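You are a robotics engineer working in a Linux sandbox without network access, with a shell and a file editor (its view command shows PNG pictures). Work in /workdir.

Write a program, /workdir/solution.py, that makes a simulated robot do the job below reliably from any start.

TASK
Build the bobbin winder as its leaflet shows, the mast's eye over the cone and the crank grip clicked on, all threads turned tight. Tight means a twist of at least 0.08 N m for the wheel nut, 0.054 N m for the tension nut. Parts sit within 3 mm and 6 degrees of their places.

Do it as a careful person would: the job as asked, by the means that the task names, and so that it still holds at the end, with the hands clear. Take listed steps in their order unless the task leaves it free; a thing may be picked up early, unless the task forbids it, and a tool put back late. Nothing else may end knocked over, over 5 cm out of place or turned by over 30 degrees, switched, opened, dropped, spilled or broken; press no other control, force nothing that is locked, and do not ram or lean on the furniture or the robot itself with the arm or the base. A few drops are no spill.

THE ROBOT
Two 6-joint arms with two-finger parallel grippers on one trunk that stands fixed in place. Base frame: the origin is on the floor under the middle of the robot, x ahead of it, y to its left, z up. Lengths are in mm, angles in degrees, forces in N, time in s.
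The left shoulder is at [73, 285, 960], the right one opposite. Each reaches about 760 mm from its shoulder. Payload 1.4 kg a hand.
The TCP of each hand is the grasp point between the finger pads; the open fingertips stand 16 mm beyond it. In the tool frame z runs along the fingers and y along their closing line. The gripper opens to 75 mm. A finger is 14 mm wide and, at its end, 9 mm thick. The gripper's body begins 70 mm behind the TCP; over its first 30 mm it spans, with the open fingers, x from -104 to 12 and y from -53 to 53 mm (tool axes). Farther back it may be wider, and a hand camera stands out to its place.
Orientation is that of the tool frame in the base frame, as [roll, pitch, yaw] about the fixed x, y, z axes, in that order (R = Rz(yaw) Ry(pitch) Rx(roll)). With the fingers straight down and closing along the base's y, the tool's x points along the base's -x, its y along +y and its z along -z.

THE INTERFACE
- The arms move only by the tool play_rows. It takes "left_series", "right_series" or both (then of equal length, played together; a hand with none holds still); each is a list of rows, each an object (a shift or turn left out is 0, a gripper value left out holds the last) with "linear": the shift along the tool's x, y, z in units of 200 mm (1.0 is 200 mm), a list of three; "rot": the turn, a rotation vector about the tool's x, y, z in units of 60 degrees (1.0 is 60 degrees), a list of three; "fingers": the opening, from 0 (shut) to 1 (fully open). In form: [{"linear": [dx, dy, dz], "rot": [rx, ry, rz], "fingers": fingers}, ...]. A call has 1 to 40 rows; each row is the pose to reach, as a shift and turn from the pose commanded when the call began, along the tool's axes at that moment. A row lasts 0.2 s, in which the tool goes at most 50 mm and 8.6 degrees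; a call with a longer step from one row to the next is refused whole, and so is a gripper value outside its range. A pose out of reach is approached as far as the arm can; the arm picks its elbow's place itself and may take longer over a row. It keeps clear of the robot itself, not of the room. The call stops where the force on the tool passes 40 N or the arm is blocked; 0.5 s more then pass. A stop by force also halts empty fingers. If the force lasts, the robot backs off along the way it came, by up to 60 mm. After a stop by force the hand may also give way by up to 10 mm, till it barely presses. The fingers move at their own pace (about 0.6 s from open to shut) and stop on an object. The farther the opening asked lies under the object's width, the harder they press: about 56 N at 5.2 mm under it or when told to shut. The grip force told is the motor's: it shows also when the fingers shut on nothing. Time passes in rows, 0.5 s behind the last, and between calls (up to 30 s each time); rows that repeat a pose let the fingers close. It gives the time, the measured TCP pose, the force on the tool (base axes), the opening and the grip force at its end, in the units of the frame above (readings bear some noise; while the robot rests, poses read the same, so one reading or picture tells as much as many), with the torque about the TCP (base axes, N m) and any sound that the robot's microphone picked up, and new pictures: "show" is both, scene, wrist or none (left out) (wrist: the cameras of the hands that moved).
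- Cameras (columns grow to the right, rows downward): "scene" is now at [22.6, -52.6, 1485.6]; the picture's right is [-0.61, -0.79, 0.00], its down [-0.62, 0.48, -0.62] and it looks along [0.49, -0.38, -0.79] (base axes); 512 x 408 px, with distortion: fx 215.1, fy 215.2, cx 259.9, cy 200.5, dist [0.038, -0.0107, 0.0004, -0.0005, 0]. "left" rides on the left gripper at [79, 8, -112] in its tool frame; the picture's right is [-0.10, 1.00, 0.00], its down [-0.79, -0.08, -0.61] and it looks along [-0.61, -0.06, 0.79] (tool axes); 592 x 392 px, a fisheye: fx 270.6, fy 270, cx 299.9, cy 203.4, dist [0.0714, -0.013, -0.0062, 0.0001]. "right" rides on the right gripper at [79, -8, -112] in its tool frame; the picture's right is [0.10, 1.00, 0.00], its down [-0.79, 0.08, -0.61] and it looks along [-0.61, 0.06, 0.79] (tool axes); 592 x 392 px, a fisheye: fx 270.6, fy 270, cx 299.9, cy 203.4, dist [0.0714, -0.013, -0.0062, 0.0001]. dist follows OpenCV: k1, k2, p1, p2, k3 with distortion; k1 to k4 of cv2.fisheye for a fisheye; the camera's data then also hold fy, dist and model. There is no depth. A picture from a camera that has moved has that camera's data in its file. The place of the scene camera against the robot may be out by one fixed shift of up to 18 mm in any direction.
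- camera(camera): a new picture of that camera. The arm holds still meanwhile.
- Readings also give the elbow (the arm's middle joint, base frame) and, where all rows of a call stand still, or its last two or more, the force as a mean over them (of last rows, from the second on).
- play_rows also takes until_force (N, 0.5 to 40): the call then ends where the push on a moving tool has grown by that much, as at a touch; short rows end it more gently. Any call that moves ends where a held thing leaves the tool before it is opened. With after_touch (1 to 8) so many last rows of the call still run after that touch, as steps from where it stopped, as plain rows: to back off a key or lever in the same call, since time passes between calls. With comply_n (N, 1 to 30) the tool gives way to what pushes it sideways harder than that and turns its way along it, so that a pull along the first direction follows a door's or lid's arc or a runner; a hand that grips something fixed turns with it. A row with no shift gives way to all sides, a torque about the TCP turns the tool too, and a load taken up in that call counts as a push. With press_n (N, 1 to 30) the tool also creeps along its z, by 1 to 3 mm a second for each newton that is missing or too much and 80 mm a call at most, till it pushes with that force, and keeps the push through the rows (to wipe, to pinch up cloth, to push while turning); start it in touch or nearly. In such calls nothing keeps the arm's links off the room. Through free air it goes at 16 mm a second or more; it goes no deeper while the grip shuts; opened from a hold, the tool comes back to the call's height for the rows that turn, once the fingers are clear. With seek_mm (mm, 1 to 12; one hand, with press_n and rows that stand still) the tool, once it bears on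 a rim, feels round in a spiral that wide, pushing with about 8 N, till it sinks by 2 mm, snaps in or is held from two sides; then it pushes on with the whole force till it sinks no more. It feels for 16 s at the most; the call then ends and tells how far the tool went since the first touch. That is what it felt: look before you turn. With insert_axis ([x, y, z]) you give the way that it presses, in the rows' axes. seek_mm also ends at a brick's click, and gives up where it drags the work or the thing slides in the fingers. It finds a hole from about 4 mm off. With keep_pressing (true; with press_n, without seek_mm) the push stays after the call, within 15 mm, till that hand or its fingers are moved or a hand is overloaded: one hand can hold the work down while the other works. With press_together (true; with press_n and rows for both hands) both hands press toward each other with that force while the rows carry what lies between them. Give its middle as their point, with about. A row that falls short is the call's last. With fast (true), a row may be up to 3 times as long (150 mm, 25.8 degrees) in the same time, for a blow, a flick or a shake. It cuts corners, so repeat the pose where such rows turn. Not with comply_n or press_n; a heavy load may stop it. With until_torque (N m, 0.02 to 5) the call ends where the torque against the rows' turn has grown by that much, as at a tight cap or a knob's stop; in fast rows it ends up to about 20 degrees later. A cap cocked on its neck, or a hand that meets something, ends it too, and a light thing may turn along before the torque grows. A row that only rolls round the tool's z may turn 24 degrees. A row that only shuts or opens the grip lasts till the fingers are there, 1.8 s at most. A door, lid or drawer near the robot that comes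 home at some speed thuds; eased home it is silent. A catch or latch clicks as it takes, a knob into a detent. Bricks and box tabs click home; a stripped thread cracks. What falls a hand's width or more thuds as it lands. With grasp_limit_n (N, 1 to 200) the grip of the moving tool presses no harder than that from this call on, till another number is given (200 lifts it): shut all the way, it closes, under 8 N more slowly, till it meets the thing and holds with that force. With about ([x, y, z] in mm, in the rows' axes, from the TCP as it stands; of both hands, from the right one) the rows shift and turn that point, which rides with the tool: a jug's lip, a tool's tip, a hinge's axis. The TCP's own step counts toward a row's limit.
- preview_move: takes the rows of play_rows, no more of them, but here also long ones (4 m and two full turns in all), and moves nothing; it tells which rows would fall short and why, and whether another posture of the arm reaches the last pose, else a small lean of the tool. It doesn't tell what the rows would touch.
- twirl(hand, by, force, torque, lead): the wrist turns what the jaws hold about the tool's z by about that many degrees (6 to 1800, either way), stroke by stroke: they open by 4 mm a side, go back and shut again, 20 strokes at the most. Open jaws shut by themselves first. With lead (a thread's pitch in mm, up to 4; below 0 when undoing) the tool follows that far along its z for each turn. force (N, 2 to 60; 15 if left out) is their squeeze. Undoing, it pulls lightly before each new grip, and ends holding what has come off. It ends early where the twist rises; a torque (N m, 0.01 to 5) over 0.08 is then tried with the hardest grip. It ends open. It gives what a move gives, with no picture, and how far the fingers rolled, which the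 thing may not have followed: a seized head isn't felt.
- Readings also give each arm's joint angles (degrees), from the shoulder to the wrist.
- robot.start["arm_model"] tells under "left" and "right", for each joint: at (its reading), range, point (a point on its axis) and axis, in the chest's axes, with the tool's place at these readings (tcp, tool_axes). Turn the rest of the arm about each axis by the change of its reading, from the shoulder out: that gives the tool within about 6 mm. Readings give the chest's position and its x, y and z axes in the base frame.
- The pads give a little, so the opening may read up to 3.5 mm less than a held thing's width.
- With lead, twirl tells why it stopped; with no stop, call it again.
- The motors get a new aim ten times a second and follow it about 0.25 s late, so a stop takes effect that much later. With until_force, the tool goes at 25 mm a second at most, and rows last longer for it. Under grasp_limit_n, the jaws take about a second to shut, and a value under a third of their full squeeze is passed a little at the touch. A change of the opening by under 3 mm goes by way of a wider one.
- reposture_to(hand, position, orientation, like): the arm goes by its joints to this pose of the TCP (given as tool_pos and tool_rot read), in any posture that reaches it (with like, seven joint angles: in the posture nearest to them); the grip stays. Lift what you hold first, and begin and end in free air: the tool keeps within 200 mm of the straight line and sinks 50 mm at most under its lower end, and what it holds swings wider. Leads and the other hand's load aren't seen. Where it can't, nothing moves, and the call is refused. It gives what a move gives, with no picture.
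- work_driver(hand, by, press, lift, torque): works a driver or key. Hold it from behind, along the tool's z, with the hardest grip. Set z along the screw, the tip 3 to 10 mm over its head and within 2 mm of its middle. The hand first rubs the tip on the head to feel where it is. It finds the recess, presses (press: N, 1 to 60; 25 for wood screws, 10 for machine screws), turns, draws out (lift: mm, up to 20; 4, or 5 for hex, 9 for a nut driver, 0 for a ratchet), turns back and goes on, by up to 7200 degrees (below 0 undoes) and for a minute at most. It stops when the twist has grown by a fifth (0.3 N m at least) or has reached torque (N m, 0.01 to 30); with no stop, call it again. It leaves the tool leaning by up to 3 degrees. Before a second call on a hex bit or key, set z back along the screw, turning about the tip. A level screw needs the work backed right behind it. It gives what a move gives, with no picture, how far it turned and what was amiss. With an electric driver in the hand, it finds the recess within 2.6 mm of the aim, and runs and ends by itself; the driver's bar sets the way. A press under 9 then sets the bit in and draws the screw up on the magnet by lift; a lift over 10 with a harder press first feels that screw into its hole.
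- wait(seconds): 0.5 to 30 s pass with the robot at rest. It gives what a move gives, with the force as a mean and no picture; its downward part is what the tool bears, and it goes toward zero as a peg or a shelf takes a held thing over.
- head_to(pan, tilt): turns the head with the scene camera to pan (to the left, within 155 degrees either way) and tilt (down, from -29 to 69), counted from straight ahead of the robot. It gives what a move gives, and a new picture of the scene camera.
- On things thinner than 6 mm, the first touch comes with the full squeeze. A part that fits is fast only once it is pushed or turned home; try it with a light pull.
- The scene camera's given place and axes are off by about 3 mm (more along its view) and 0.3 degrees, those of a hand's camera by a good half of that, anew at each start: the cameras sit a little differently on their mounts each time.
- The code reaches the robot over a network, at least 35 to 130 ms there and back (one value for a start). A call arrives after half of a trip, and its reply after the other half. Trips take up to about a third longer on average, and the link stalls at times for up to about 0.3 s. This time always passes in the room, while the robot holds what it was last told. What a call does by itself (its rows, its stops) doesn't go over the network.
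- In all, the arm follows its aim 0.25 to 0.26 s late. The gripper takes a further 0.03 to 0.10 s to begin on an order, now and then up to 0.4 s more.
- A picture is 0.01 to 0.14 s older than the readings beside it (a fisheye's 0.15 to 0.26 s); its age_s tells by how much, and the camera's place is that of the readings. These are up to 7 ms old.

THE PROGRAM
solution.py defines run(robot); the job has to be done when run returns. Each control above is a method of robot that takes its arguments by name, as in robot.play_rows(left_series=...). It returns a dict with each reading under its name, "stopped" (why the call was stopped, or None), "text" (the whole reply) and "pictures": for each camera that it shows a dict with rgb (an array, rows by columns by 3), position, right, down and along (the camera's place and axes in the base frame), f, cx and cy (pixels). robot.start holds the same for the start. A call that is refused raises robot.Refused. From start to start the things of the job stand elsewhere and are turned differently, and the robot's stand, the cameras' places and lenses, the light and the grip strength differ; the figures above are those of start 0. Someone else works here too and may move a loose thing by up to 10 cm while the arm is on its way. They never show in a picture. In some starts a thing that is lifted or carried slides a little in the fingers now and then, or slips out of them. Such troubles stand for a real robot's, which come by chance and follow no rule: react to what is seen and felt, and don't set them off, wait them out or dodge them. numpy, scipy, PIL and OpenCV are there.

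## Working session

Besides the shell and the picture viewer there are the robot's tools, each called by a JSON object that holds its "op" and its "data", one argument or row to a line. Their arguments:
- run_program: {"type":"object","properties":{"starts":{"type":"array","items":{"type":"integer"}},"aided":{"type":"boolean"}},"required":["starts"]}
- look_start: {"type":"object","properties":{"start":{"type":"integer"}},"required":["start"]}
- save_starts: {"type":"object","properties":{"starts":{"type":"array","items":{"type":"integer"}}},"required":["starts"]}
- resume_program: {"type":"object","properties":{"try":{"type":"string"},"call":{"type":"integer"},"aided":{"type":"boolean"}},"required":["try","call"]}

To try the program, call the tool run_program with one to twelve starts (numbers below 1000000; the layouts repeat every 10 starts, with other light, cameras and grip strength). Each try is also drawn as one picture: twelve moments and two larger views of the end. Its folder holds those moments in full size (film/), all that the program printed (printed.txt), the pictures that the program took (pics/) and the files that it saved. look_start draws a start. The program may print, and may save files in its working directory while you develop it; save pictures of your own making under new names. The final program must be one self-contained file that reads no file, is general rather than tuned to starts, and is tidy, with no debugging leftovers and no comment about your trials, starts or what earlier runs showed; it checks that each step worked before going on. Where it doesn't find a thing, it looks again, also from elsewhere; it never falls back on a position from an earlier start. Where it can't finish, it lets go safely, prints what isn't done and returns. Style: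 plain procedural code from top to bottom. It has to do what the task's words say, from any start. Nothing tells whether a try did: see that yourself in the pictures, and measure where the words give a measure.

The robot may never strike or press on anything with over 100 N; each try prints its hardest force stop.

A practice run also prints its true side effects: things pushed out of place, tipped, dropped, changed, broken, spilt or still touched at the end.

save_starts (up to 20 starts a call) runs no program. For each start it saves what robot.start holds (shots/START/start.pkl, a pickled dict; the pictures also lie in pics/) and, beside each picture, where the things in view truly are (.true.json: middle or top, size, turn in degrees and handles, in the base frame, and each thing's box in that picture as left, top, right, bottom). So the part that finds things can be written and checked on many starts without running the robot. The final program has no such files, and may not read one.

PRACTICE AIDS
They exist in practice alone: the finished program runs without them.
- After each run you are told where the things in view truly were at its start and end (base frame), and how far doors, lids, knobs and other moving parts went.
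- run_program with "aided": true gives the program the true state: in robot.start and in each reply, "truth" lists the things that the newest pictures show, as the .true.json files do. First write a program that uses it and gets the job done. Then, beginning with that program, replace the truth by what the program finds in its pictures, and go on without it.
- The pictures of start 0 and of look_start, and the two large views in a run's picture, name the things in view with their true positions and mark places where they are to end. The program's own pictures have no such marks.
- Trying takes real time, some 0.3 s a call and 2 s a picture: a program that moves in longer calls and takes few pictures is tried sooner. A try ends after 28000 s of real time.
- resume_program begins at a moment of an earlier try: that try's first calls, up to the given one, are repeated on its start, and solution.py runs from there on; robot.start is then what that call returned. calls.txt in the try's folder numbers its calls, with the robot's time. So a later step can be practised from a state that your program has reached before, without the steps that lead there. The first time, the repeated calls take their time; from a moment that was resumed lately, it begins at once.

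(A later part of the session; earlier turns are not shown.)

View /workdir/out/a.png

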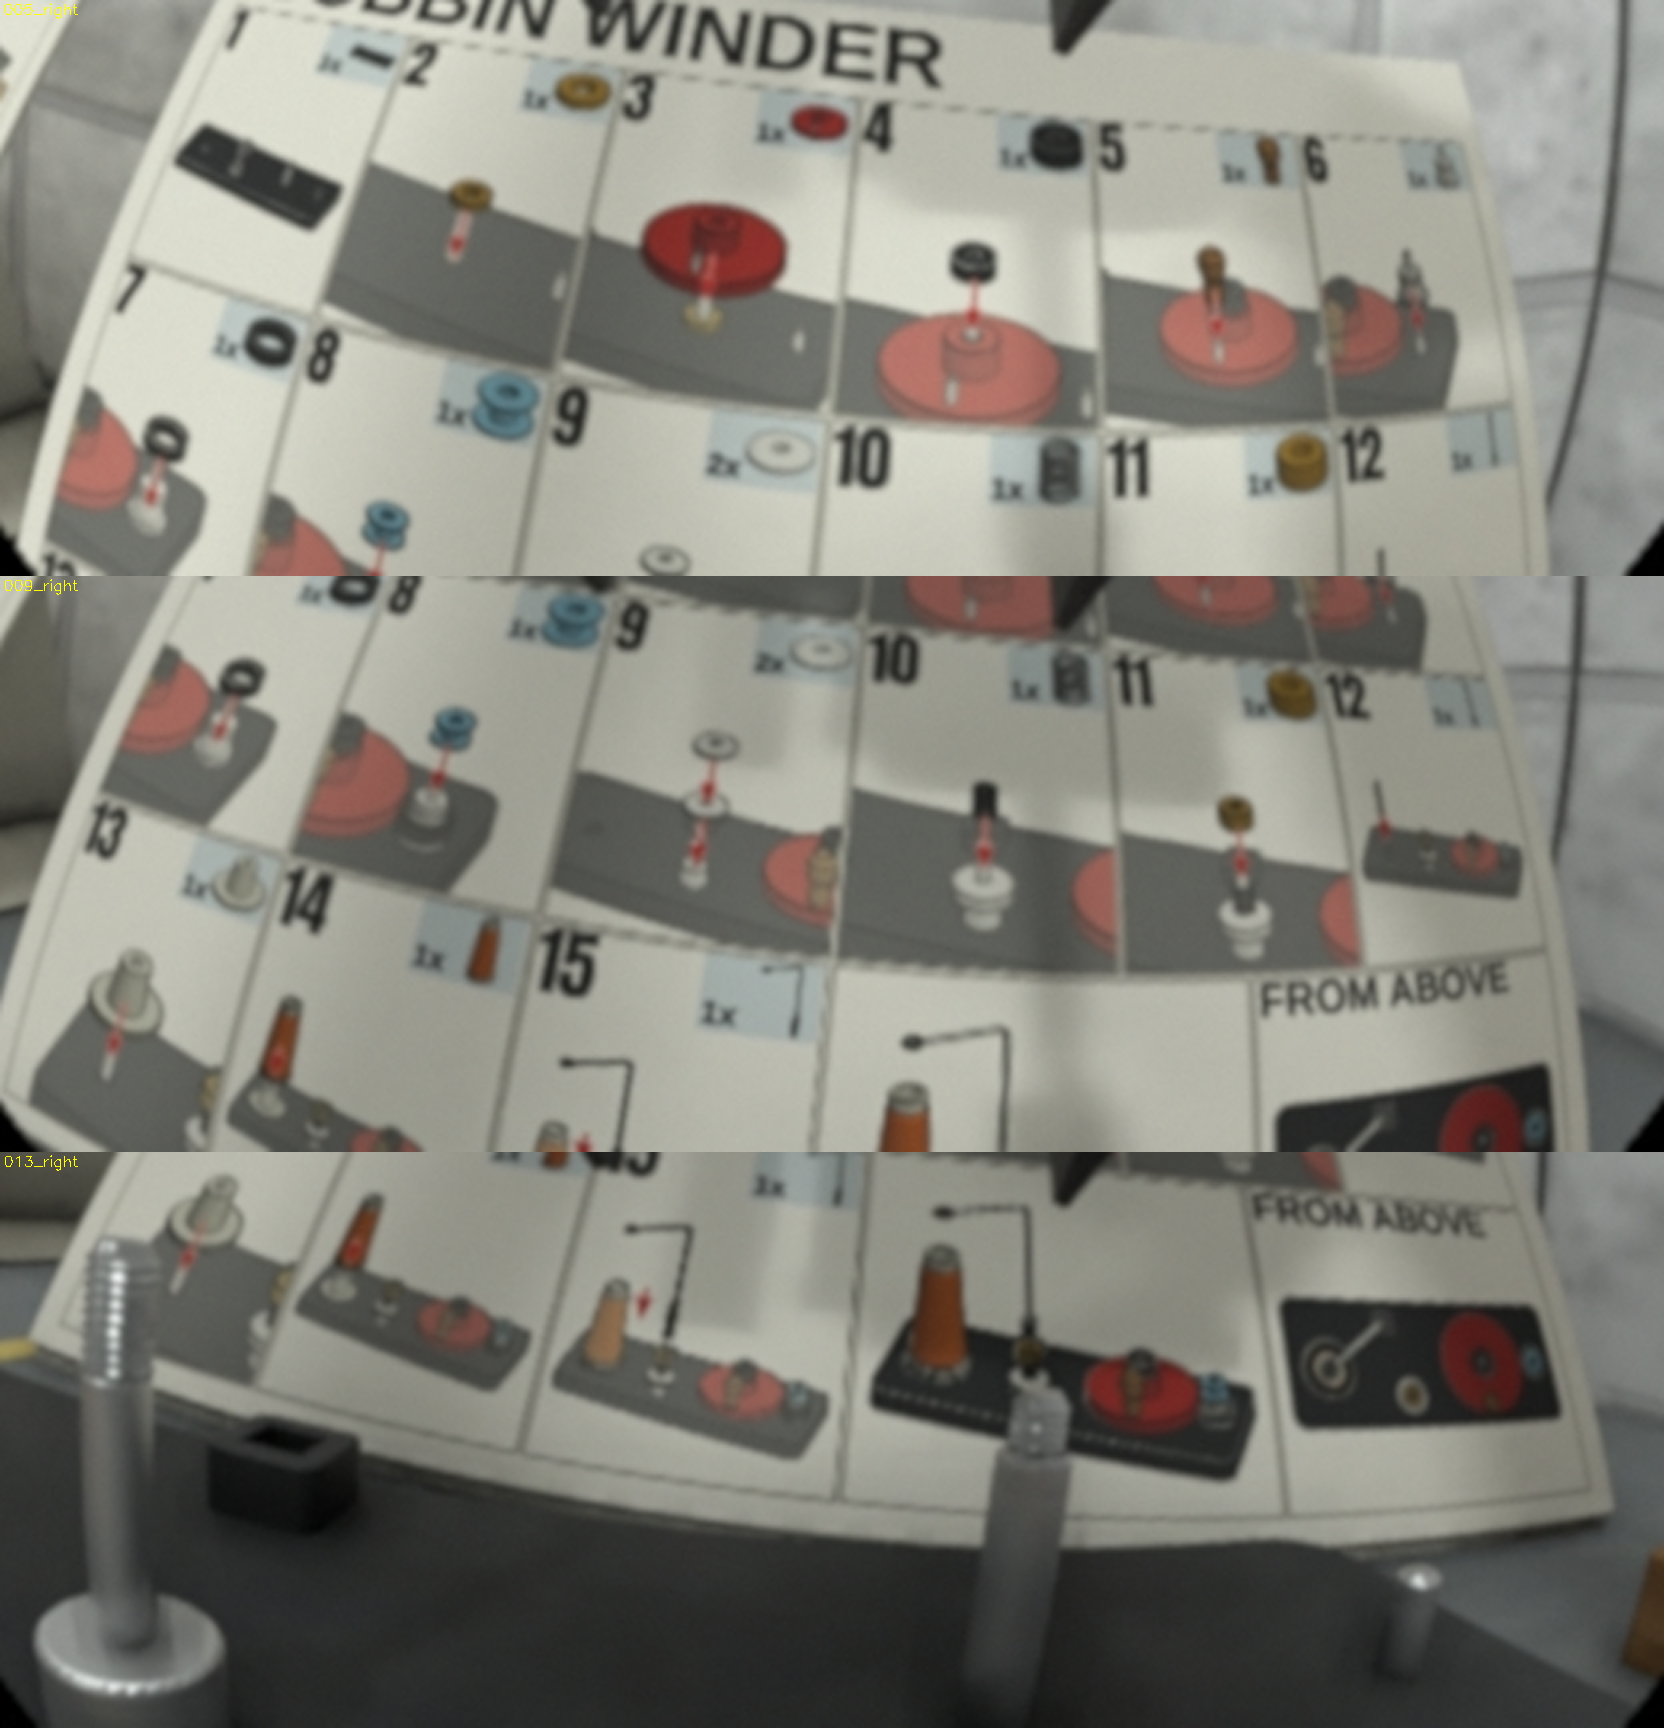

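View /workdir/out/b.png

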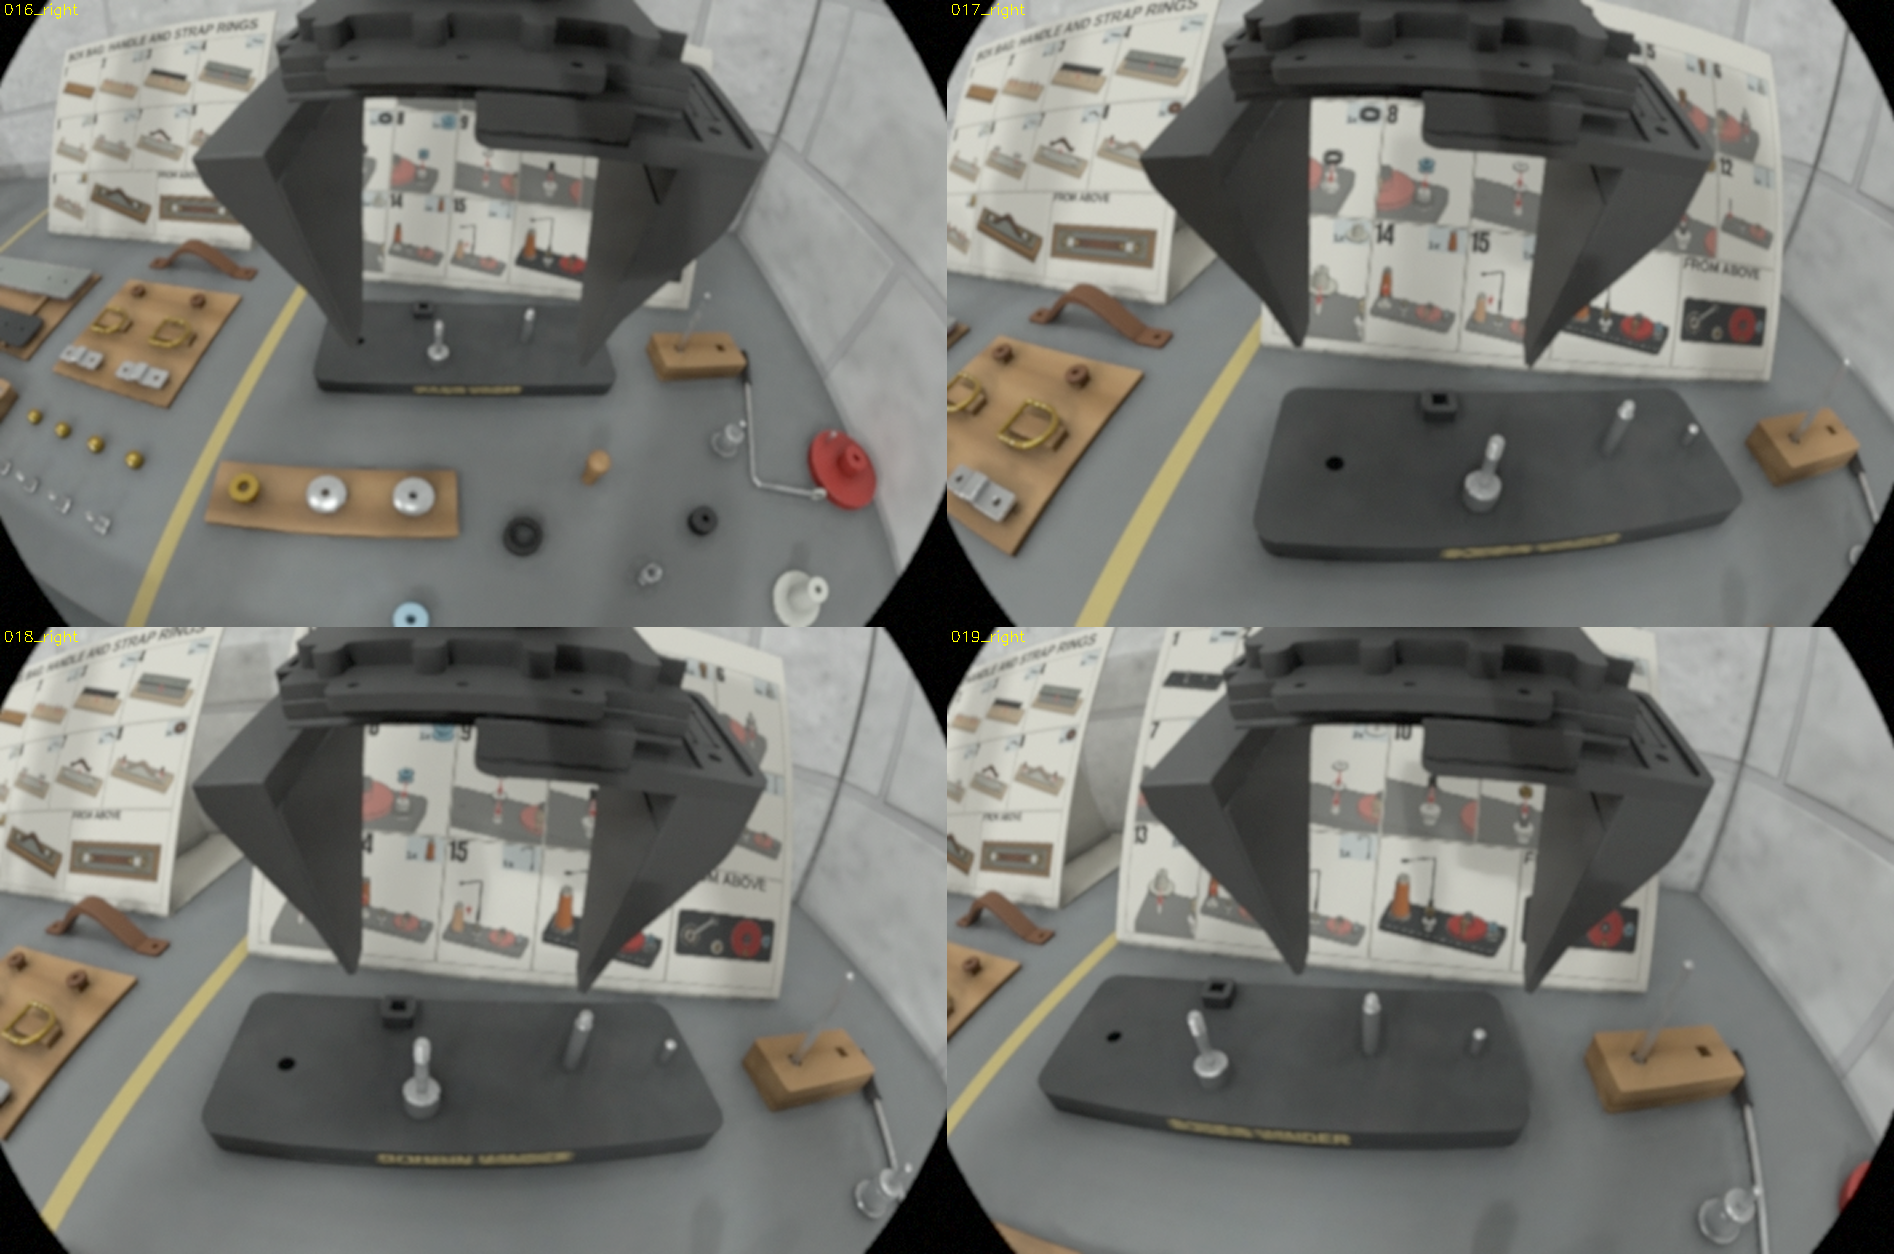

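```bash
cd /workdir; cat > dev/lib0.py <<'E'
import numpy as np, pickle, time
from scipy.spatial.transform import Rotation as Rot
np.set_printoptions(precision=2,suppress=True,linewidth=200)
def rotv(v): return Rot.from_rotvec(v).as_matrix()
def logr(R): return Rot.from_matrix(R).as_rotvec()
def rpy(a): return Rot.from_euler('xyz',a,degrees=True).as_matrix()
def eul(R): return Rot.from_matrix(R).as_euler('xyz',degrees=True)
def Rx(a): return rotv([np.radians(a),0,0])
def Ry(a): return rotv([0,np.radians(a),0])
def Rz(a): return rotv([0,0,np.radians(a)])
DOWN=np.diag([-1.,1,-1])
def ori(yaw,tilt): return Rz(yaw)@Ry(-tilt)@DOWN
Q0=np.array([0,0,90,90,90,0.])
LO=np.array([-148,-88,2,-88,2,-118.]);HI=np.array([173,118,175,88,178,118.])
def geom(h):
    s=1 if h=='left' else -1
    P=np.array([[60,300*s,919],[80,300*s,960],[80,300*s,1224],[325,300*s,1284],[364.5,300*s,1210],[325,300*s,1174.7]],float)
    A=np.array([[0,0,-s],[0,1,0],[0,1,0],[0,1,0],[s,0,0],[0,0,s]],float)
    return P,A,np.array([281,300*s,1043.7])
def fk(h,q,jac=False):
    P,A,tcp=geom(h); R=np.eye(3);t=np.zeros(3);PP=[];AA=[]
    for i in range(6):
        PP.append(R@P[i]+t);AA.append(R@A[i])
        Ri=rotv(A[i]*np.radians(q[i]-Q0[i])); t=R@(P[i]-Ri@P[i])+t;R=R@Ri
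    p=R@tcp+t;R=R@DOWN
    if jac:
        AA=np.array(AA);PP=np.array(PP)
        return p,R,np.vstack([np.cross(AA,p-PP).T,AA.T])
    return p,R
def ik(h,p,R,q):
    q=np.array(q,float)
    for i in range(60):
        pp,RR,J=fk(h,q,True); e=np.r_[p-pp,200*logr(R@RR.T)]; J[3:]*=200
        if np.linalg.norm(e)<1e-3: break
        dq=np.degrees(np.linalg.solve(J.T@J+np.eye(6)*25,J.T@e)); q=np.clip(q+dq*min(1,15/abs(dq).max()),LO,HI)
    return q,np.linalg.norm(e)
def q6(r,h): return np.delete(np.array(r[h+'_joint angles']),2)
class Arm:
    def __init__(s,robot,log=None):
        s.robot=robot; st=robot.start; s.last=st; s.log=[]
        s.cmd={h:(np.array(st[h+'_tool_pos']),rpy(st[h+'_tool_rot'])) for h in('left','right')}
    def rec(s,h,r,tag=''):
        s.last=r; s.log.append(dict(h=h,cmd=s.cmd[h],r=r,tag=tag)); return r
    def sync(s,h,p,R):
        r=s.robot.reposture_to(hand=h,position=list(map(float,p)),orientation=list(eul(R))); s.cmd[h]=(np.array(p,float),R); return s.rec(h,r,'sync')
    def move(s,h,p,R,show='none',step=30,hold=0,fingers=None,tag='',n=None,**k):
        p0,R0=s.cmd[h]; d=R0.T@(np.array(p)-p0); w=np.degrees(logr(R0.T@R))
        n=n or int(max(np.linalg.norm(d)/step,np.linalg.norm(w)/7))+1
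        rows=[{'linear':list(d*i/n/200),'rot':list(w*i/n/60)} for i in list(range(1,n+1))+[n]*hold]
        if fingers is not None:
            for x in rows: x['fingers']=fingers/75
        r=s.robot.play_rows(**{h+'_series':rows},show=show,**k)
        s.cmd[h]=(np.array(p,float),R)
        if r['stopped']: print('STOPPED',r['stopped'])
        return s.rec(h,r,tag)
    def save(s): pickle.dump(s.log,open('log.pkl','wb'))
E
cat > solution.py <<'E'
import sys; sys.path.insert(0,'/workdir/dev')
from lib0 import *
def run(robot):
    a=Arm(robot); t0=time.time()
    a.sync('left',[250,300,1000],DOWN)
    h='right'
    for pose in [([430,-300,880],ori(0,0)),([600,-250,900],ori(5,30))]:
        r=a.sync(h,*pose); print(r['text'])
        q0,_=ik(h,np.array(pose[0]),pose[1],q6(r,h)); print('q0',q0,q6(r,h)-q0)
        for j in range(6):
            out=[]
            for d in [3,2.5,2,1.5,1,0.75,0.5,-3,-2.5,-2,-1.5,-1,-.75,-.5,0]:
                q=q0.copy();q[j]+=d
                r=a.move(h,*fk(h,q),n=2)
                out.append(q6(r,h)-q0)
            out=np.array(out); print('joint',j,out[:,j],'others ptp',np.ptp(out,axis=0),time.time()-t0)
    a.save()
E
```

```text
(no output)
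```

{"op": "run_program", "data": {
  "starts": [0]
}}

```text
start 0: the program ran to its end; ended at 186 s after 183 calls; force stops 0; side effects: none; picture: runs/004_start0/film.png
truly, at the start (base frame, mm): winder base middle [572.0, -241.0, 772.0], turned -82.0 degrees; thrust washer middle [402.0, -104.0, 755.0], turned -80.0 degrees; drive wheel middle [468.0, -608.0, 753.0], turned 116.0 degrees; winder spindle middle [496.0, -476.0, 758.0], turned 66.0 degrees; rubber tyre middle [407.0, -299.0, 744.0], turned -126.0 degrees; plastic bobbin middle [342.0, -234.0, 746.0], turned -16.0 degrees; tension disc middle [412.0, -163.0, 755.0], turned -80.0 degrees; tension disc middle [422.0, -222.0, 755.0], turned -80.0 degrees; tension spring middle [383.0, -387.0, 748.0], turned 47.0 degrees; cone rod middle [589.0, -444.0, 788.0], turned -81.0 degrees; cone seat middle [356.0, -513.0, 754.0], turned 75.0 degrees; winding cone middle [280.0, -401.0, 788.0], turned 39.0 degrees; thread mast middle [524.0, -548.0, 748.0], turned 77.0 degrees; wheel nut middle [424.0, -436.0, 745.0], turned 25.0 degrees; crank grip middle [459.0, -349.0, 757.0], turned 119.0 degrees; tension nut middle [296.0, -256.0, 745.0], turned -93.0 degrees
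truly, at the end (base frame, mm): winder base middle [572.0, -241.0, 772.0], turned -82.0 degrees; thrust washer middle [402.0, -104.0, 755.0], turned -80.0 degrees; drive wheel middle [468.0, -608.0, 753.0], turned 116.0 degrees; winder spindle middle [496.0, -476.0, 758.0], turned 66.0 degrees; rubber tyre middle [407.0, -299.0, 744.0], turned -126.0 degrees; plastic bobbin middle [342.0, -234.0, 746.0], turned -16.0 degrees; tension disc middle [412.0, -163.0, 755.0], turned -80.0 degrees; tension disc middle [422.0, -222.0, 755.0], turned -80.0 degrees; tension spring middle [383.0, -387.0, 748.0], turned 47.0 degrees; cone rod middle [589.0, -444.0, 788.0], turned -81.0 degrees; cone seat middle [356.0, -513.0, 754.0], turned 75.0 degrees; winding cone middle [280.0, -401.0, 788.0], turned 39.0 degrees; thread mast middle [524.0, -548.0, 748.0], turned 77.0 degrees; wheel nut middle [424.0, -436.0, 745.0], turned 25.0 degrees; crank grip middle [459.0, -349.0, 757.0], turned 119.0 degrees; tension nut middle [296.0, -256.0, 745.0], turned -93.0 degrees
0.1 0.2] 11.210897445678711
joint 1 [ 2.57  2.57  2.57  1.97  1.47  1.07  1.17 -2.33 -2.43 -2.23 -1.83 -1.33 -1.33 -0.93 -0.43] others ptp [0.3 5.  0.4 0.4 0.1 0.2] 21.505678415298462
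joint 2 [ 2.69  2.39  2.19  1.89  1.39  0.79  0.89 -3.11 -2.81 -2.31 -1.71 -1.31 -0.61 -0.51 -0.21] others ptp [0.2 0.3 5.8 0.7 0.2 0.1] 31.824334859848022
joint 3 [ 2.75  2.75  2.25  1.75  1.25  1.25  0.45 -2.65 -2.65 -2.25 -1.45 -1.05 -1.05 -0.25  0.15] others ptp [0.3 0.2 0.4 5.4 0.2 0.1] 41.18200492858887
joint 4 [ 2.6  2.5  2.3  1.9  1.4  0.9  0.9 -2.5 -2.6 -2.1 -1.7 -1.2 -1.2 -0.8 -0.4] others ptp [0.2 0.1 0.3 0.4 5.2 0.2] 51.31270098686218
joint 5 [ 2.7  2.7  2.4  1.6  1.4  1.1  0.7 -2.7 -2.7 -2.4 -1.8 -1.2 -1.2 -0.9 -0.3] others ptp [0.2 0.1 0.2 0.2 0.  5.4] 60.48114585876465
clock: 94.5
left_tool_pos: [249.8, 301.0, 999.7]
left_tool_rot: [179.6, -0.1, 180.0]
left_wrist_force: [-0.3, -0.5, 0.4]
left_moment: [-0.02, 0.01, 0.02]
left_grip_width: 74.8
left_finger_force: 0.1
left_joint angles: [0.0, -8.2, 0.0, 107.7, 80.5, 90.4, 0.1]
left_elbow: [43.0, 299.5, 1219.9]
right_tool_pos: [598.4, -250.9, 901.6]
right_tool_rot: [179.9, 29.9, -175.0]
right_wrist_force: [-3.3, -0.4, 0.4]
right_moment: [-0.01, 0.01, 0.04]
right_grip_width: 75.2
right_finger_force: 0.0
right_joint angles: [5.2, 45.1, 0.0, 61.9, 43.0, 90.0, 0.2]
right_elbow: [264.1, -280.2, 1146.8]
chest position: [0.0, 0.1, 959.9]
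chest axes: [[1.0, 0.0, 0.0], [0.0, 1.0, 0.0], [0.0, 0.0, 1.0]]
head pan, tilt: [-37.5, 51.8]
q0 [ 5.32 45.55 61.57 42.88 90.16  0.27] [-0.12 -0.45  0.33  0.12 -0.16 -0.07]
joint 0 [ 2.78  2.58  2.08  1.58  1.18  0.88  0.58 -2.82 -2.52 -2.12 -1.72 -1.22 -1.02 -0.62 -0.12] others ptp [5.6 0.3 0.6 0.3 0.3 0.2] 71.46573829650879
joint 1 [ 2.35  2.45  2.25  1.85  1.25  1.25  1.25 -2.15 -2.25 -2.25 -1.95 -1.35 -0.85 -0.75 -0.25] others ptp [0.1 4.7 1.  0.7 0.4 0.3] 81.22746014595032
joint 2 [ 3.03  2.23  1.93  1.23  0.43  0.23  0.13 -3.07 -2.57 -2.37 -1.67 -0.37 -0.77 -0.47 -0.27] others ptp [0.2 0.4 6.1 0.8 0.2 0.1] 92.60869598388672
joint 3 [ 3.02  3.02  1.82  1.62  1.32  1.32  0.62 -2.48 -2.68 -2.08 -1.48 -1.08 -1.18 -0.98 -0.48] others ptp [0.3 0.2 0.9 5.7 0.2 0.1] 102.78133726119995
joint 4 [ 2.44  2.44  2.24  1.54  1.54  0.94  0.94 -2.76 -2.76 -2.26 -1.56 -1.56 -0.96 -0.86 -0.36] others ptp [0.2 0.1 0.4 0.5 5.2 0.2] 113.91158699989319
joint 5 [ 2.73  2.63  2.23  1.83  1.43  1.03  0.63 -2.67 -2.67 -2.27 -1.87 -1.47 -1.07 -0.67 -0.17] others ptp [0.3 0.1 0.4 0.6 0.3 5.4] 125.33267331123352
```

```bash
cd /workdir; grep -E "^joint|^q0" runs/004*/printed.txt
```

```text
q0 [-0.   34.23 82.81 62.95 90.   -0.  ] [ 0.1  -0.43  0.39 -0.35 -0.1   0.  ]
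joint 0 [ 2.9  2.7  2.1  1.7  1.3  1.   0.6 -2.8 -2.6 -2.2 -1.7 -1.3 -1.  -0.7 -0.2] others ptp [5.7 0.1 0.2 0.3 0.1 0.2] 11.210897445678711
joint 1 [ 2.57  2.57  2.57  1.97  1.47  1.07  1.17 -2.33 -2.43 -2.23 -1.83 -1.33 -1.33 -0.93 -0.43] others ptp [0.3 5.  0.4 0.4 0.1 0.2] 21.505678415298462
joint 2 [ 2.69  2.39  2.19  1.89  1.39  0.79  0.89 -3.11 -2.81 -2.31 -1.71 -1.31 -0.61 -0.51 -0.21] others ptp [0.2 0.3 5.8 0.7 0.2 0.1] 31.824334859848022
joint 3 [ 2.75  2.75  2.25  1.75  1.25  1.25  0.45 -2.65 -2.65 -2.25 -1.45 -1.05 -1.05 -0.25  0.15] others ptp [0.3 0.2 0.4 5.4 0.2 0.1] 41.18200492858887
joint 4 [ 2.6  2.5  2.3  1.9  1.4  0.9  0.9 -2.5 -2.6 -2.1 -1.7 -1.2 -1.2 -0.8 -0.4] others ptp [0.2 0.1 0.3 0.4 5.2 0.2] 51.31270098686218
joint 5 [ 2.7  2.7  2.4  1.6  1.4  1.1  0.7 -2.7 -2.7 -2.4 -1.8 -1.2 -1.2 -0.9 -0.3] others ptp [0.2 0.1 0.2 0.2 0.  5.4] 60.48114585876465
q0 [ 5.32 45.55 61.57 42.88 90.16  0.27] [-0.12 -0.45  0.33  0.12 -0.16 -0.07]
joint 0 [ 2.78  2.58  2.08  1.58  1.18  0.88  0.58 -2.82 -2.52 -2.12 -1.72 -1.22 -1.02 -0.62 -0.12] others ptp [5.6 0.3 0.6 0.3 0.3 0.2] 71.46573829650879
joint 1 [ 2.35  2.45  2.25  1.85  1.25  1.25  1.25 -2.15 -2.25 -2.25 -1.95 -1.35 -0.85 -0.75 -0.25] others ptp [0.1 4.7 1.  0.7 0.4 0.3] 81.22746014595032
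joint 2 [ 3.03  2.23  1.93  1.23  0.43  0.23  0.13 -3.07 -2.57 -2.37 -1.67 -0.37 -0.77 -0.47 -0.27] others ptp [0.2 0.4 6.1 0.8 0.2 0.1] 92.60869598388672
joint 3 [ 3.02  3.02  1.82  1.62  1.32  1.32  0.62 -2.48 -2.68 -2.08 -1.48 -1.08 -1.18 -0.98 -0.48] others ptp [0.3 0.2 0.9 5.7 0.2 0.1] 102.78133726119995
joint 4 [ 2.44  2.44  2.24  1.54  1.54  0.94  0.94 -2.76 -2.76 -2.26 -1.56 -1.56 -0.96 -0.86 -0.36] others ptp [0.2 0.1 0.4 0.5 5.2 0.2] 113.91158699989319
joint 5 [ 2.73  2.63  2.23  1.83  1.43  1.03  0.63 -2.67 -2.67 -2.27 -1.87 -1.47 -1.07 -0.67 -0.17] others ptp [0.3 0.1 0.4 0.6 0.3 5.4] 125.33267331123352
```

```bash
cd /workdir; cat > solution.py <<'E'
import sys; sys.path.insert(0,'/workdir/dev')
from lib0 import *
import json
def run(robot):
    a=Arm(robot); t0=time.time()
    a.sync('left',[250,300,1000],DOWN)
    h='right'
    a.sync(h,[350,-350,950],DOWN)
    T=json.load(open('/workdir/shots/0/pics/000_scene.true.json'))['things']
    T=[t for t in T if t['name']!='winder base']
    def go(p,R,tag):
        q,e=ik(h,np.array(p,float),R,q6(a.last,h))
        if e>1: print('skip',tag,e); return
        p0,R0=a.cmd[h]
        a.move(h,[p0[0],p0[1],max(p0[2],880)],R0,step=45)
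        a.move(h,[p[0],p[1],max(p[2],880)],R,step=45)
        a.move(h,p,R,show='wrist',tag=tag)
    for t in T:
        c=np.array(t['centre']); yaw=np.degrees(np.arctan2(c[1]+300,c[0]-60)); r=np.hypot(c[1]+300,c[0]-60)
        if t['name']=='thread mast': t['foot_top_z'][1]=770
        go([c[0],c[1],max(t['foot_top_z'][1]+15,785)],ori(yaw,0 if r<470 else 25),'top '+t['name'])
    for t in T:
        c=np.array(t['centre']); yaw=np.degrees(np.arctan2(c[1]+300,c[0]-60))
        if t['name'] in('cone rod','winding cone','thread mast','crank grip','rubber tyre'): 
            if t['name'] not in ('crank grip','rubber tyre'): continue
        u=Rz(yaw)@[1,0,0]
        if t['name']=='cone seat': continue
        go(np.r_[(c+u*50)[:2],830 if t['name'] in('tension disc','thrust washer') else 815],ori(yaw,50),'side '+t['name'])
    for p,yaw,tilt in [([560,-295,830],0,30),([560,-230,840],0,30),([560,-160,830],10,30),([560,-350,830],0,30),([520,-250,900],0,10),([500,-250,850],60,0),([500,-230,850],-60,0),([610,-300,840],0,55),([610,-220,840],0,55)]:
        go(p,ori(yaw,tilt),'base')
    a.save(); print('real',time.time()-t0)
E
```

```text
(no output)
```

{"op": "run_program", "data": {
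  "starts": [0,10],
  "aided": true
}}

```text
start 0: the program ran to its end; ended at 140 s after 107 calls; force stops 0; side effects: none; picture: runs/005_start0/film.png
truly, at the start (base frame, mm): winder base middle [572.0, -241.0, 772.0], turned -82.0 degrees; thrust washer middle [402.0, -104.0, 755.0], turned -80.0 degrees; drive wheel middle [468.0, -608.0, 753.0], turned 116.0 degrees; winder spindle middle [496.0, -476.0, 758.0], turned 66.0 degrees; rubber tyre middle [407.0, -299.0, 744.0], turned -126.0 degrees; plastic bobbin middle [342.0, -234.0, 746.0], turned -16.0 degrees; tension disc middle [412.0, -163.0, 755.0], turned -80.0 degrees; tension disc middle [422.0, -222.0, 755.0], turned -80.0 degrees; tension spring middle [383.0, -387.0, 748.0], turned 47.0 degrees; cone rod middle [589.0, -444.0, 788.0], turned -81.0 degrees; cone seat middle [356.0, -513.0, 754.0], turned 75.0 degrees; winding cone middle [280.0, -401.0, 788.0], turned 39.0 degrees; thread mast middle [524.0, -548.0, 748.0], turned 77.0 degrees; wheel nut middle [424.0, -436.0, 745.0], turned 25.0 degrees; crank grip middle [459.0, -349.0, 757.0], turned 119.0 degrees; tension nut middle [296.0, -256.0, 745.0], turned -93.0 degrees
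truly, at the end (base frame, mm): winder base middle [572.0, -241.0, 772.0], turned -82.0 degrees; thrust washer middle [402.0, -104.0, 755.0], turned -80.0 degrees; drive wheel middle [468.0, -608.0, 753.0], turned 116.0 degrees; winder spindle middle [496.0, -476.0, 758.0], turned 66.0 degrees; rubber tyre middle [407.0, -299.0, 744.0], turned -126.0 degrees; plastic bobbin middle [342.0, -234.0, 746.0], turned -16.0 degrees; tension disc middle [412.0, -163.0, 755.0], turned -80.0 degrees; tension disc middle [422.0, -222.0, 755.0], turned -80.0 degrees; tension spring middle [383.0, -387.0, 748.0], turned 47.0 degrees; cone rod middle [589.0, -444.0, 788.0], turned -81.0 degrees; cone seat middle [356.0, -513.0, 754.0], turned 75.0 degrees; winding cone middle [280.0, -401.0, 788.0], turned 39.0 degrees; thread mast middle [524.0, -548.0, 748.0], turned 77.0 degrees; wheel nut middle [424.0, -436.0, 745.0], turned 25.0 degrees; crank grip middle [459.0, -349.0, 757.0], turned 119.0 degrees; tension nut middle [296.0, -256.0, 745.0], turned -93.0 degrees
real 156.45108580589294

start 10: the program ran to its end; ended at 137 s after 107 calls; force stops 0; side effects: none; picture: runs/005_start10/film.png
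truly, at the start (base frame, mm): winder base middle [572.0, -241.0, 772.0], turned -82.0 degrees; thrust washer middle [402.0, -104.0, 755.0], turned -80.0 degrees; drive wheel middle [468.0, -608.0, 753.0], turned 116.0 degrees; winder spindle middle [496.0, -476.0, 758.0], turned 66.0 degrees; rubber tyre middle [407.0, -299.0, 744.0], turned -126.0 degrees; plastic bobbin middle [342.0, -234.0, 746.0], turned -16.0 degrees; tension disc middle [412.0, -163.0, 755.0], turned -80.0 degrees; tension disc middle [422.0, -222.0, 755.0], turned -80.0 degrees; tension spring middle [383.0, -387.0, 748.0], turned 47.0 degrees; cone rod middle [589.0, -444.0, 788.0], turned -81.0 degrees; cone seat middle [356.0, -513.0, 754.0], turned 75.0 degrees; winding cone middle [280.0, -401.0, 788.0], turned 39.0 degrees; thread mast middle [524.0, -548.0, 748.0], turned 77.0 degrees; wheel nut middle [424.0, -436.0, 745.0], turned 25.0 degrees; crank grip middle [459.0, -349.0, 757.0], turned 119.0 degrees; tension nut middle [296.0, -256.0, 745.0], turned -93.0 degrees
truly, at the end (base frame, mm): winder base middle [572.0, -241.0, 772.0], turned -82.0 degrees; thrust washer middle [402.0, -104.0, 755.0], turned -80.0 degrees; drive wheel middle [468.0, -608.0, 753.0], turned 116.0 degrees; winder spindle middle [496.0, -476.0, 758.0], turned 66.0 degrees; rubber tyre middle [407.0, -299.0, 744.0], turned -126.0 degrees; plastic bobbin middle [342.0, -234.0, 746.0], turned -16.0 degrees; tension disc middle [412.0, -163.0, 755.0], turned -80.0 degrees; tension disc middle [422.0, -222.0, 755.0], turned -80.0 degrees; tension spring middle [383.0, -387.0, 748.0], turned 47.0 degrees; cone rod middle [589.0, -444.0, 788.0], turned -81.0 degrees; cone seat middle [356.0, -513.0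, 754.0], turned 75.0 degrees; winding cone middle [280.0, -401.0, 788.0], turned 39.0 degrees; thread mast middle [524.0, -548.0, 748.0], turned 77.0 degrees; wheel nut middle [424.0, -436.0, 745.0], turned 25.0 degrees; crank grip middle [459.0, -349.0, 757.0], turned 119.0 degrees; tension nut middle [296.0, -256.0, 745.0], turned -93.0 degrees
real 156.57842206954956
```

```bash
cd /workdir; ls runs
```

```text
002_start1
003_start0
004_start0
005_start0
005_start10
```

```bash
cd /workdir; cat > dev/show5.py <<'E'
import pickle,cv2,numpy as np,sys
L=pickle.load(open(sys.argv[1]+'/log.pkl','rb'))
def mont(ims,cols,out):
    while len(ims)%cols: ims.append(ims[0]*0)
    cv2.imwrite(out,np.vstack([np.hstack(ims[i:i+cols]) for i in range(0,len(ims),cols)]))
for kind in ['top','side']:
    ims=[]
    for i,l in enumerate(L):
        if l['tag'].startswith(kind):
            im=l['r']['pictures']['right']['rgb'][::-1,::-1,::-1]
            im=im[170:330,210:390] if kind=='top' else im[230:390,210:390]
            im=cv2.resize(im,None,fx=2.2,fy=2.2,interpolation=cv2.INTER_CUBIC)
            cv2.putText(im,f"{i} {l['tag']}",(3,14),0,0.5,(0,255,255),1); ims.append(im)
    mont(ims,4,f'out/{kind}.png')
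print([l for l in L if l['tag'].startswith('top')][0]['r']['truth'])
E
python3 dev/show5.py runs/005_start0 | cut -c1-1500
```

```text
[{'name': 'winder base', 'centre': [572.0, -241.0, 772.0], 'size': [260.0, 100.0, 64.0], 'yaw': -82.0, 'tilt': 0, 'foot_top_z': [740.0, 804.0]}, {'name': 'thrust washer', 'centre': [402.0, -104.0, 755.0], 'size': [22.0, 22.0, 5.0], 'yaw': -80.0, 'tilt': 0, 'foot_top_z': [753.0, 758.0]}, {'name': 'drive wheel', 'centre': [468.0, -608.0, 753.0], 'size': [84.0, 84.0, 26.0], 'yaw': 116.0, 'tilt': 0, 'foot_top_z': [740.0, 766.0]}, {'name': 'winder spindle', 'centre': [496.0, -476.0, 758.0], 'size': [25.0, 25.0, 37.0], 'yaw': 66.0, 'tilt': 0, 'foot_top_z': [740.0, 777.0]}, {'name': 'rubber tyre', 'centre': [407.0, -299.0, 744.0], 'size': [27.0, 27.0, 9.0], 'yaw': -126.0, 'tilt': 0, 'foot_top_z': [740.0, 749.0]}, {'name': 'plastic bobbin', 'centre': [342.0, -234.0, 746.0], 'size': [20.0, 20.0, 12.0], 'yaw': -16.0, 'tilt': 0, 'foot_top_z': [740.0, 752.0]}, {'name': 'tension disc', 'centre': [412.0, -163.0, 755.0], 'size': [26.0, 26.0, 5.0], 'yaw': -80.0, 'tilt': 0, 'foot_top_z': [753.0, 758.0]}, {'name': 'tension disc', 'centre': [422.0, -222.0, 755.0], 'size': [26.0, 26.0, 5.0], 'yaw': -80.0, 'tilt': 0, 'foot_top_z': [753.0, 758.0]}, {'name': 'tension spring', 'centre': [383.0, -387.0, 748.0], 'size': [12.0, 11.0, 16.0], 'yaw': 47.0, 'tilt': 0, 'foot_top_z': [740.0, 756.0]}, {'name': 'cone rod', 'centre': [589.0, -444.0, 788.0], 'size': [9.0, 9.0, 85.0], 'yaw': -81.0, 'tilt': 0, 'foot_top_z': [746.0, 831.0]}, {'name': 'cone seat', 'centre': [356.0, -513.0, 754.0], 'size': [46.0, 46.
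```

View /workdir/out/top.png

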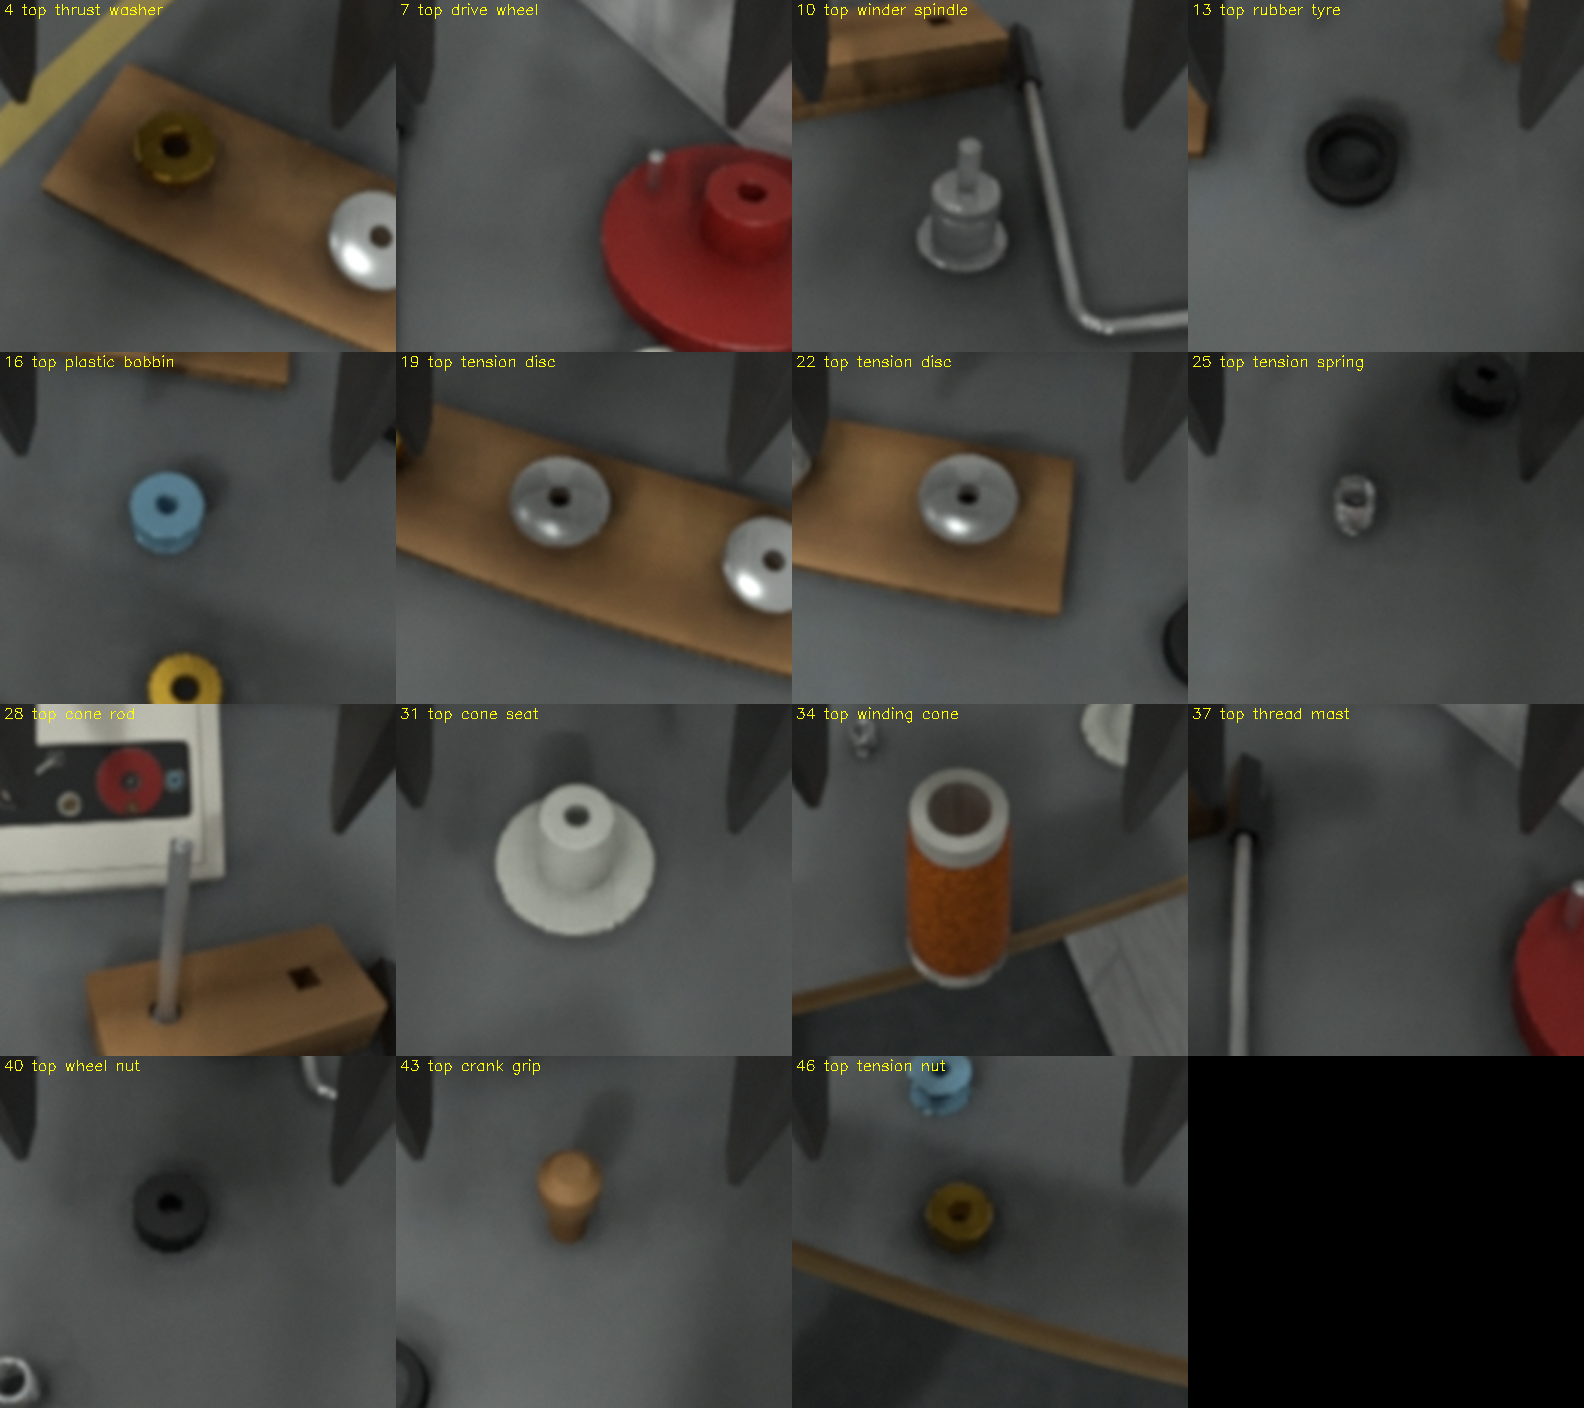

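View /workdir/out/side.png

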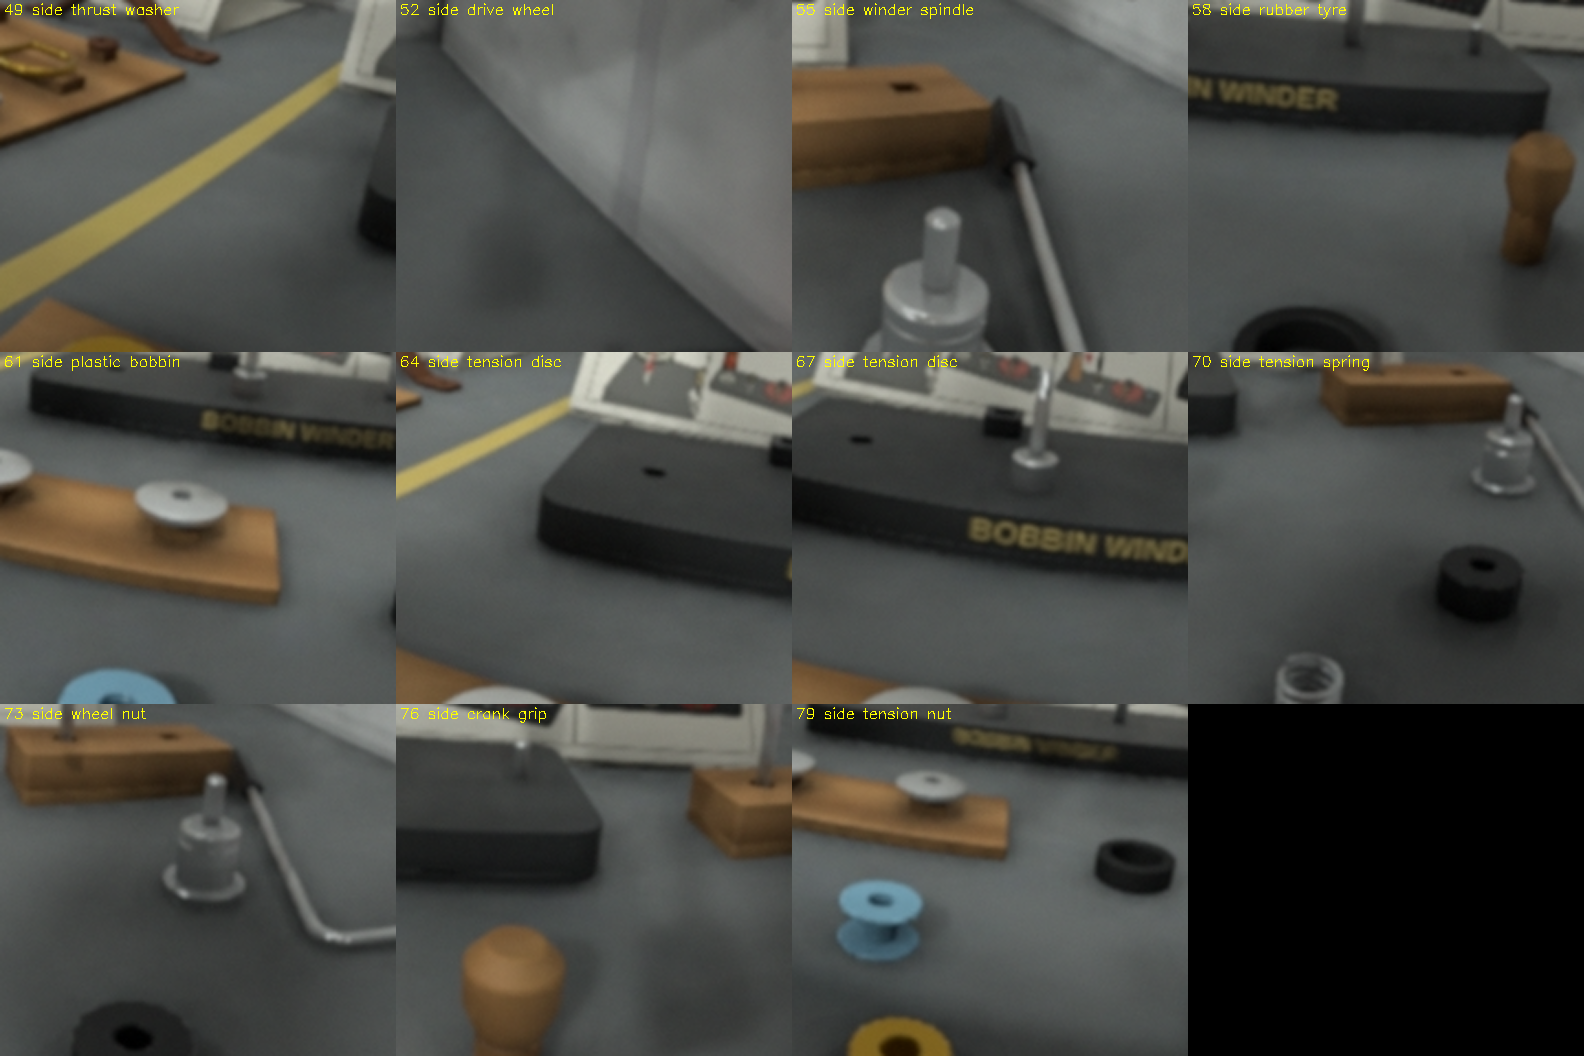

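```bash
cd /workdir; cat > dev/show5b.py <<'E'
import pickle,cv2,numpy as np,sys
L=pickle.load(open(sys.argv[1]+'/log.pkl','rb'))
def mont(ims,cols,out):
    while len(ims)%cols: ims.append(ims[0]*0)
    cv2.imwrite(out,np.vstack([np.hstack(ims[i:i+cols]) for i in range(0,len(ims),cols)]))
ims=[]
for i,l in enumerate(L):
    if l['tag'].startswith('base'):
        im=l['r']['pictures']['right']['rgb'][::-1,::-1,::-1].copy()
        cv2.putText(im,f"{i} {l['tag']}",(3,14),0,0.5,(0,255,255),1); ims.append(im)
mont(ims,3,f'out/a.png')
E
python3 dev/show5b.py runs/005_start10
```

```text
(no output)
```

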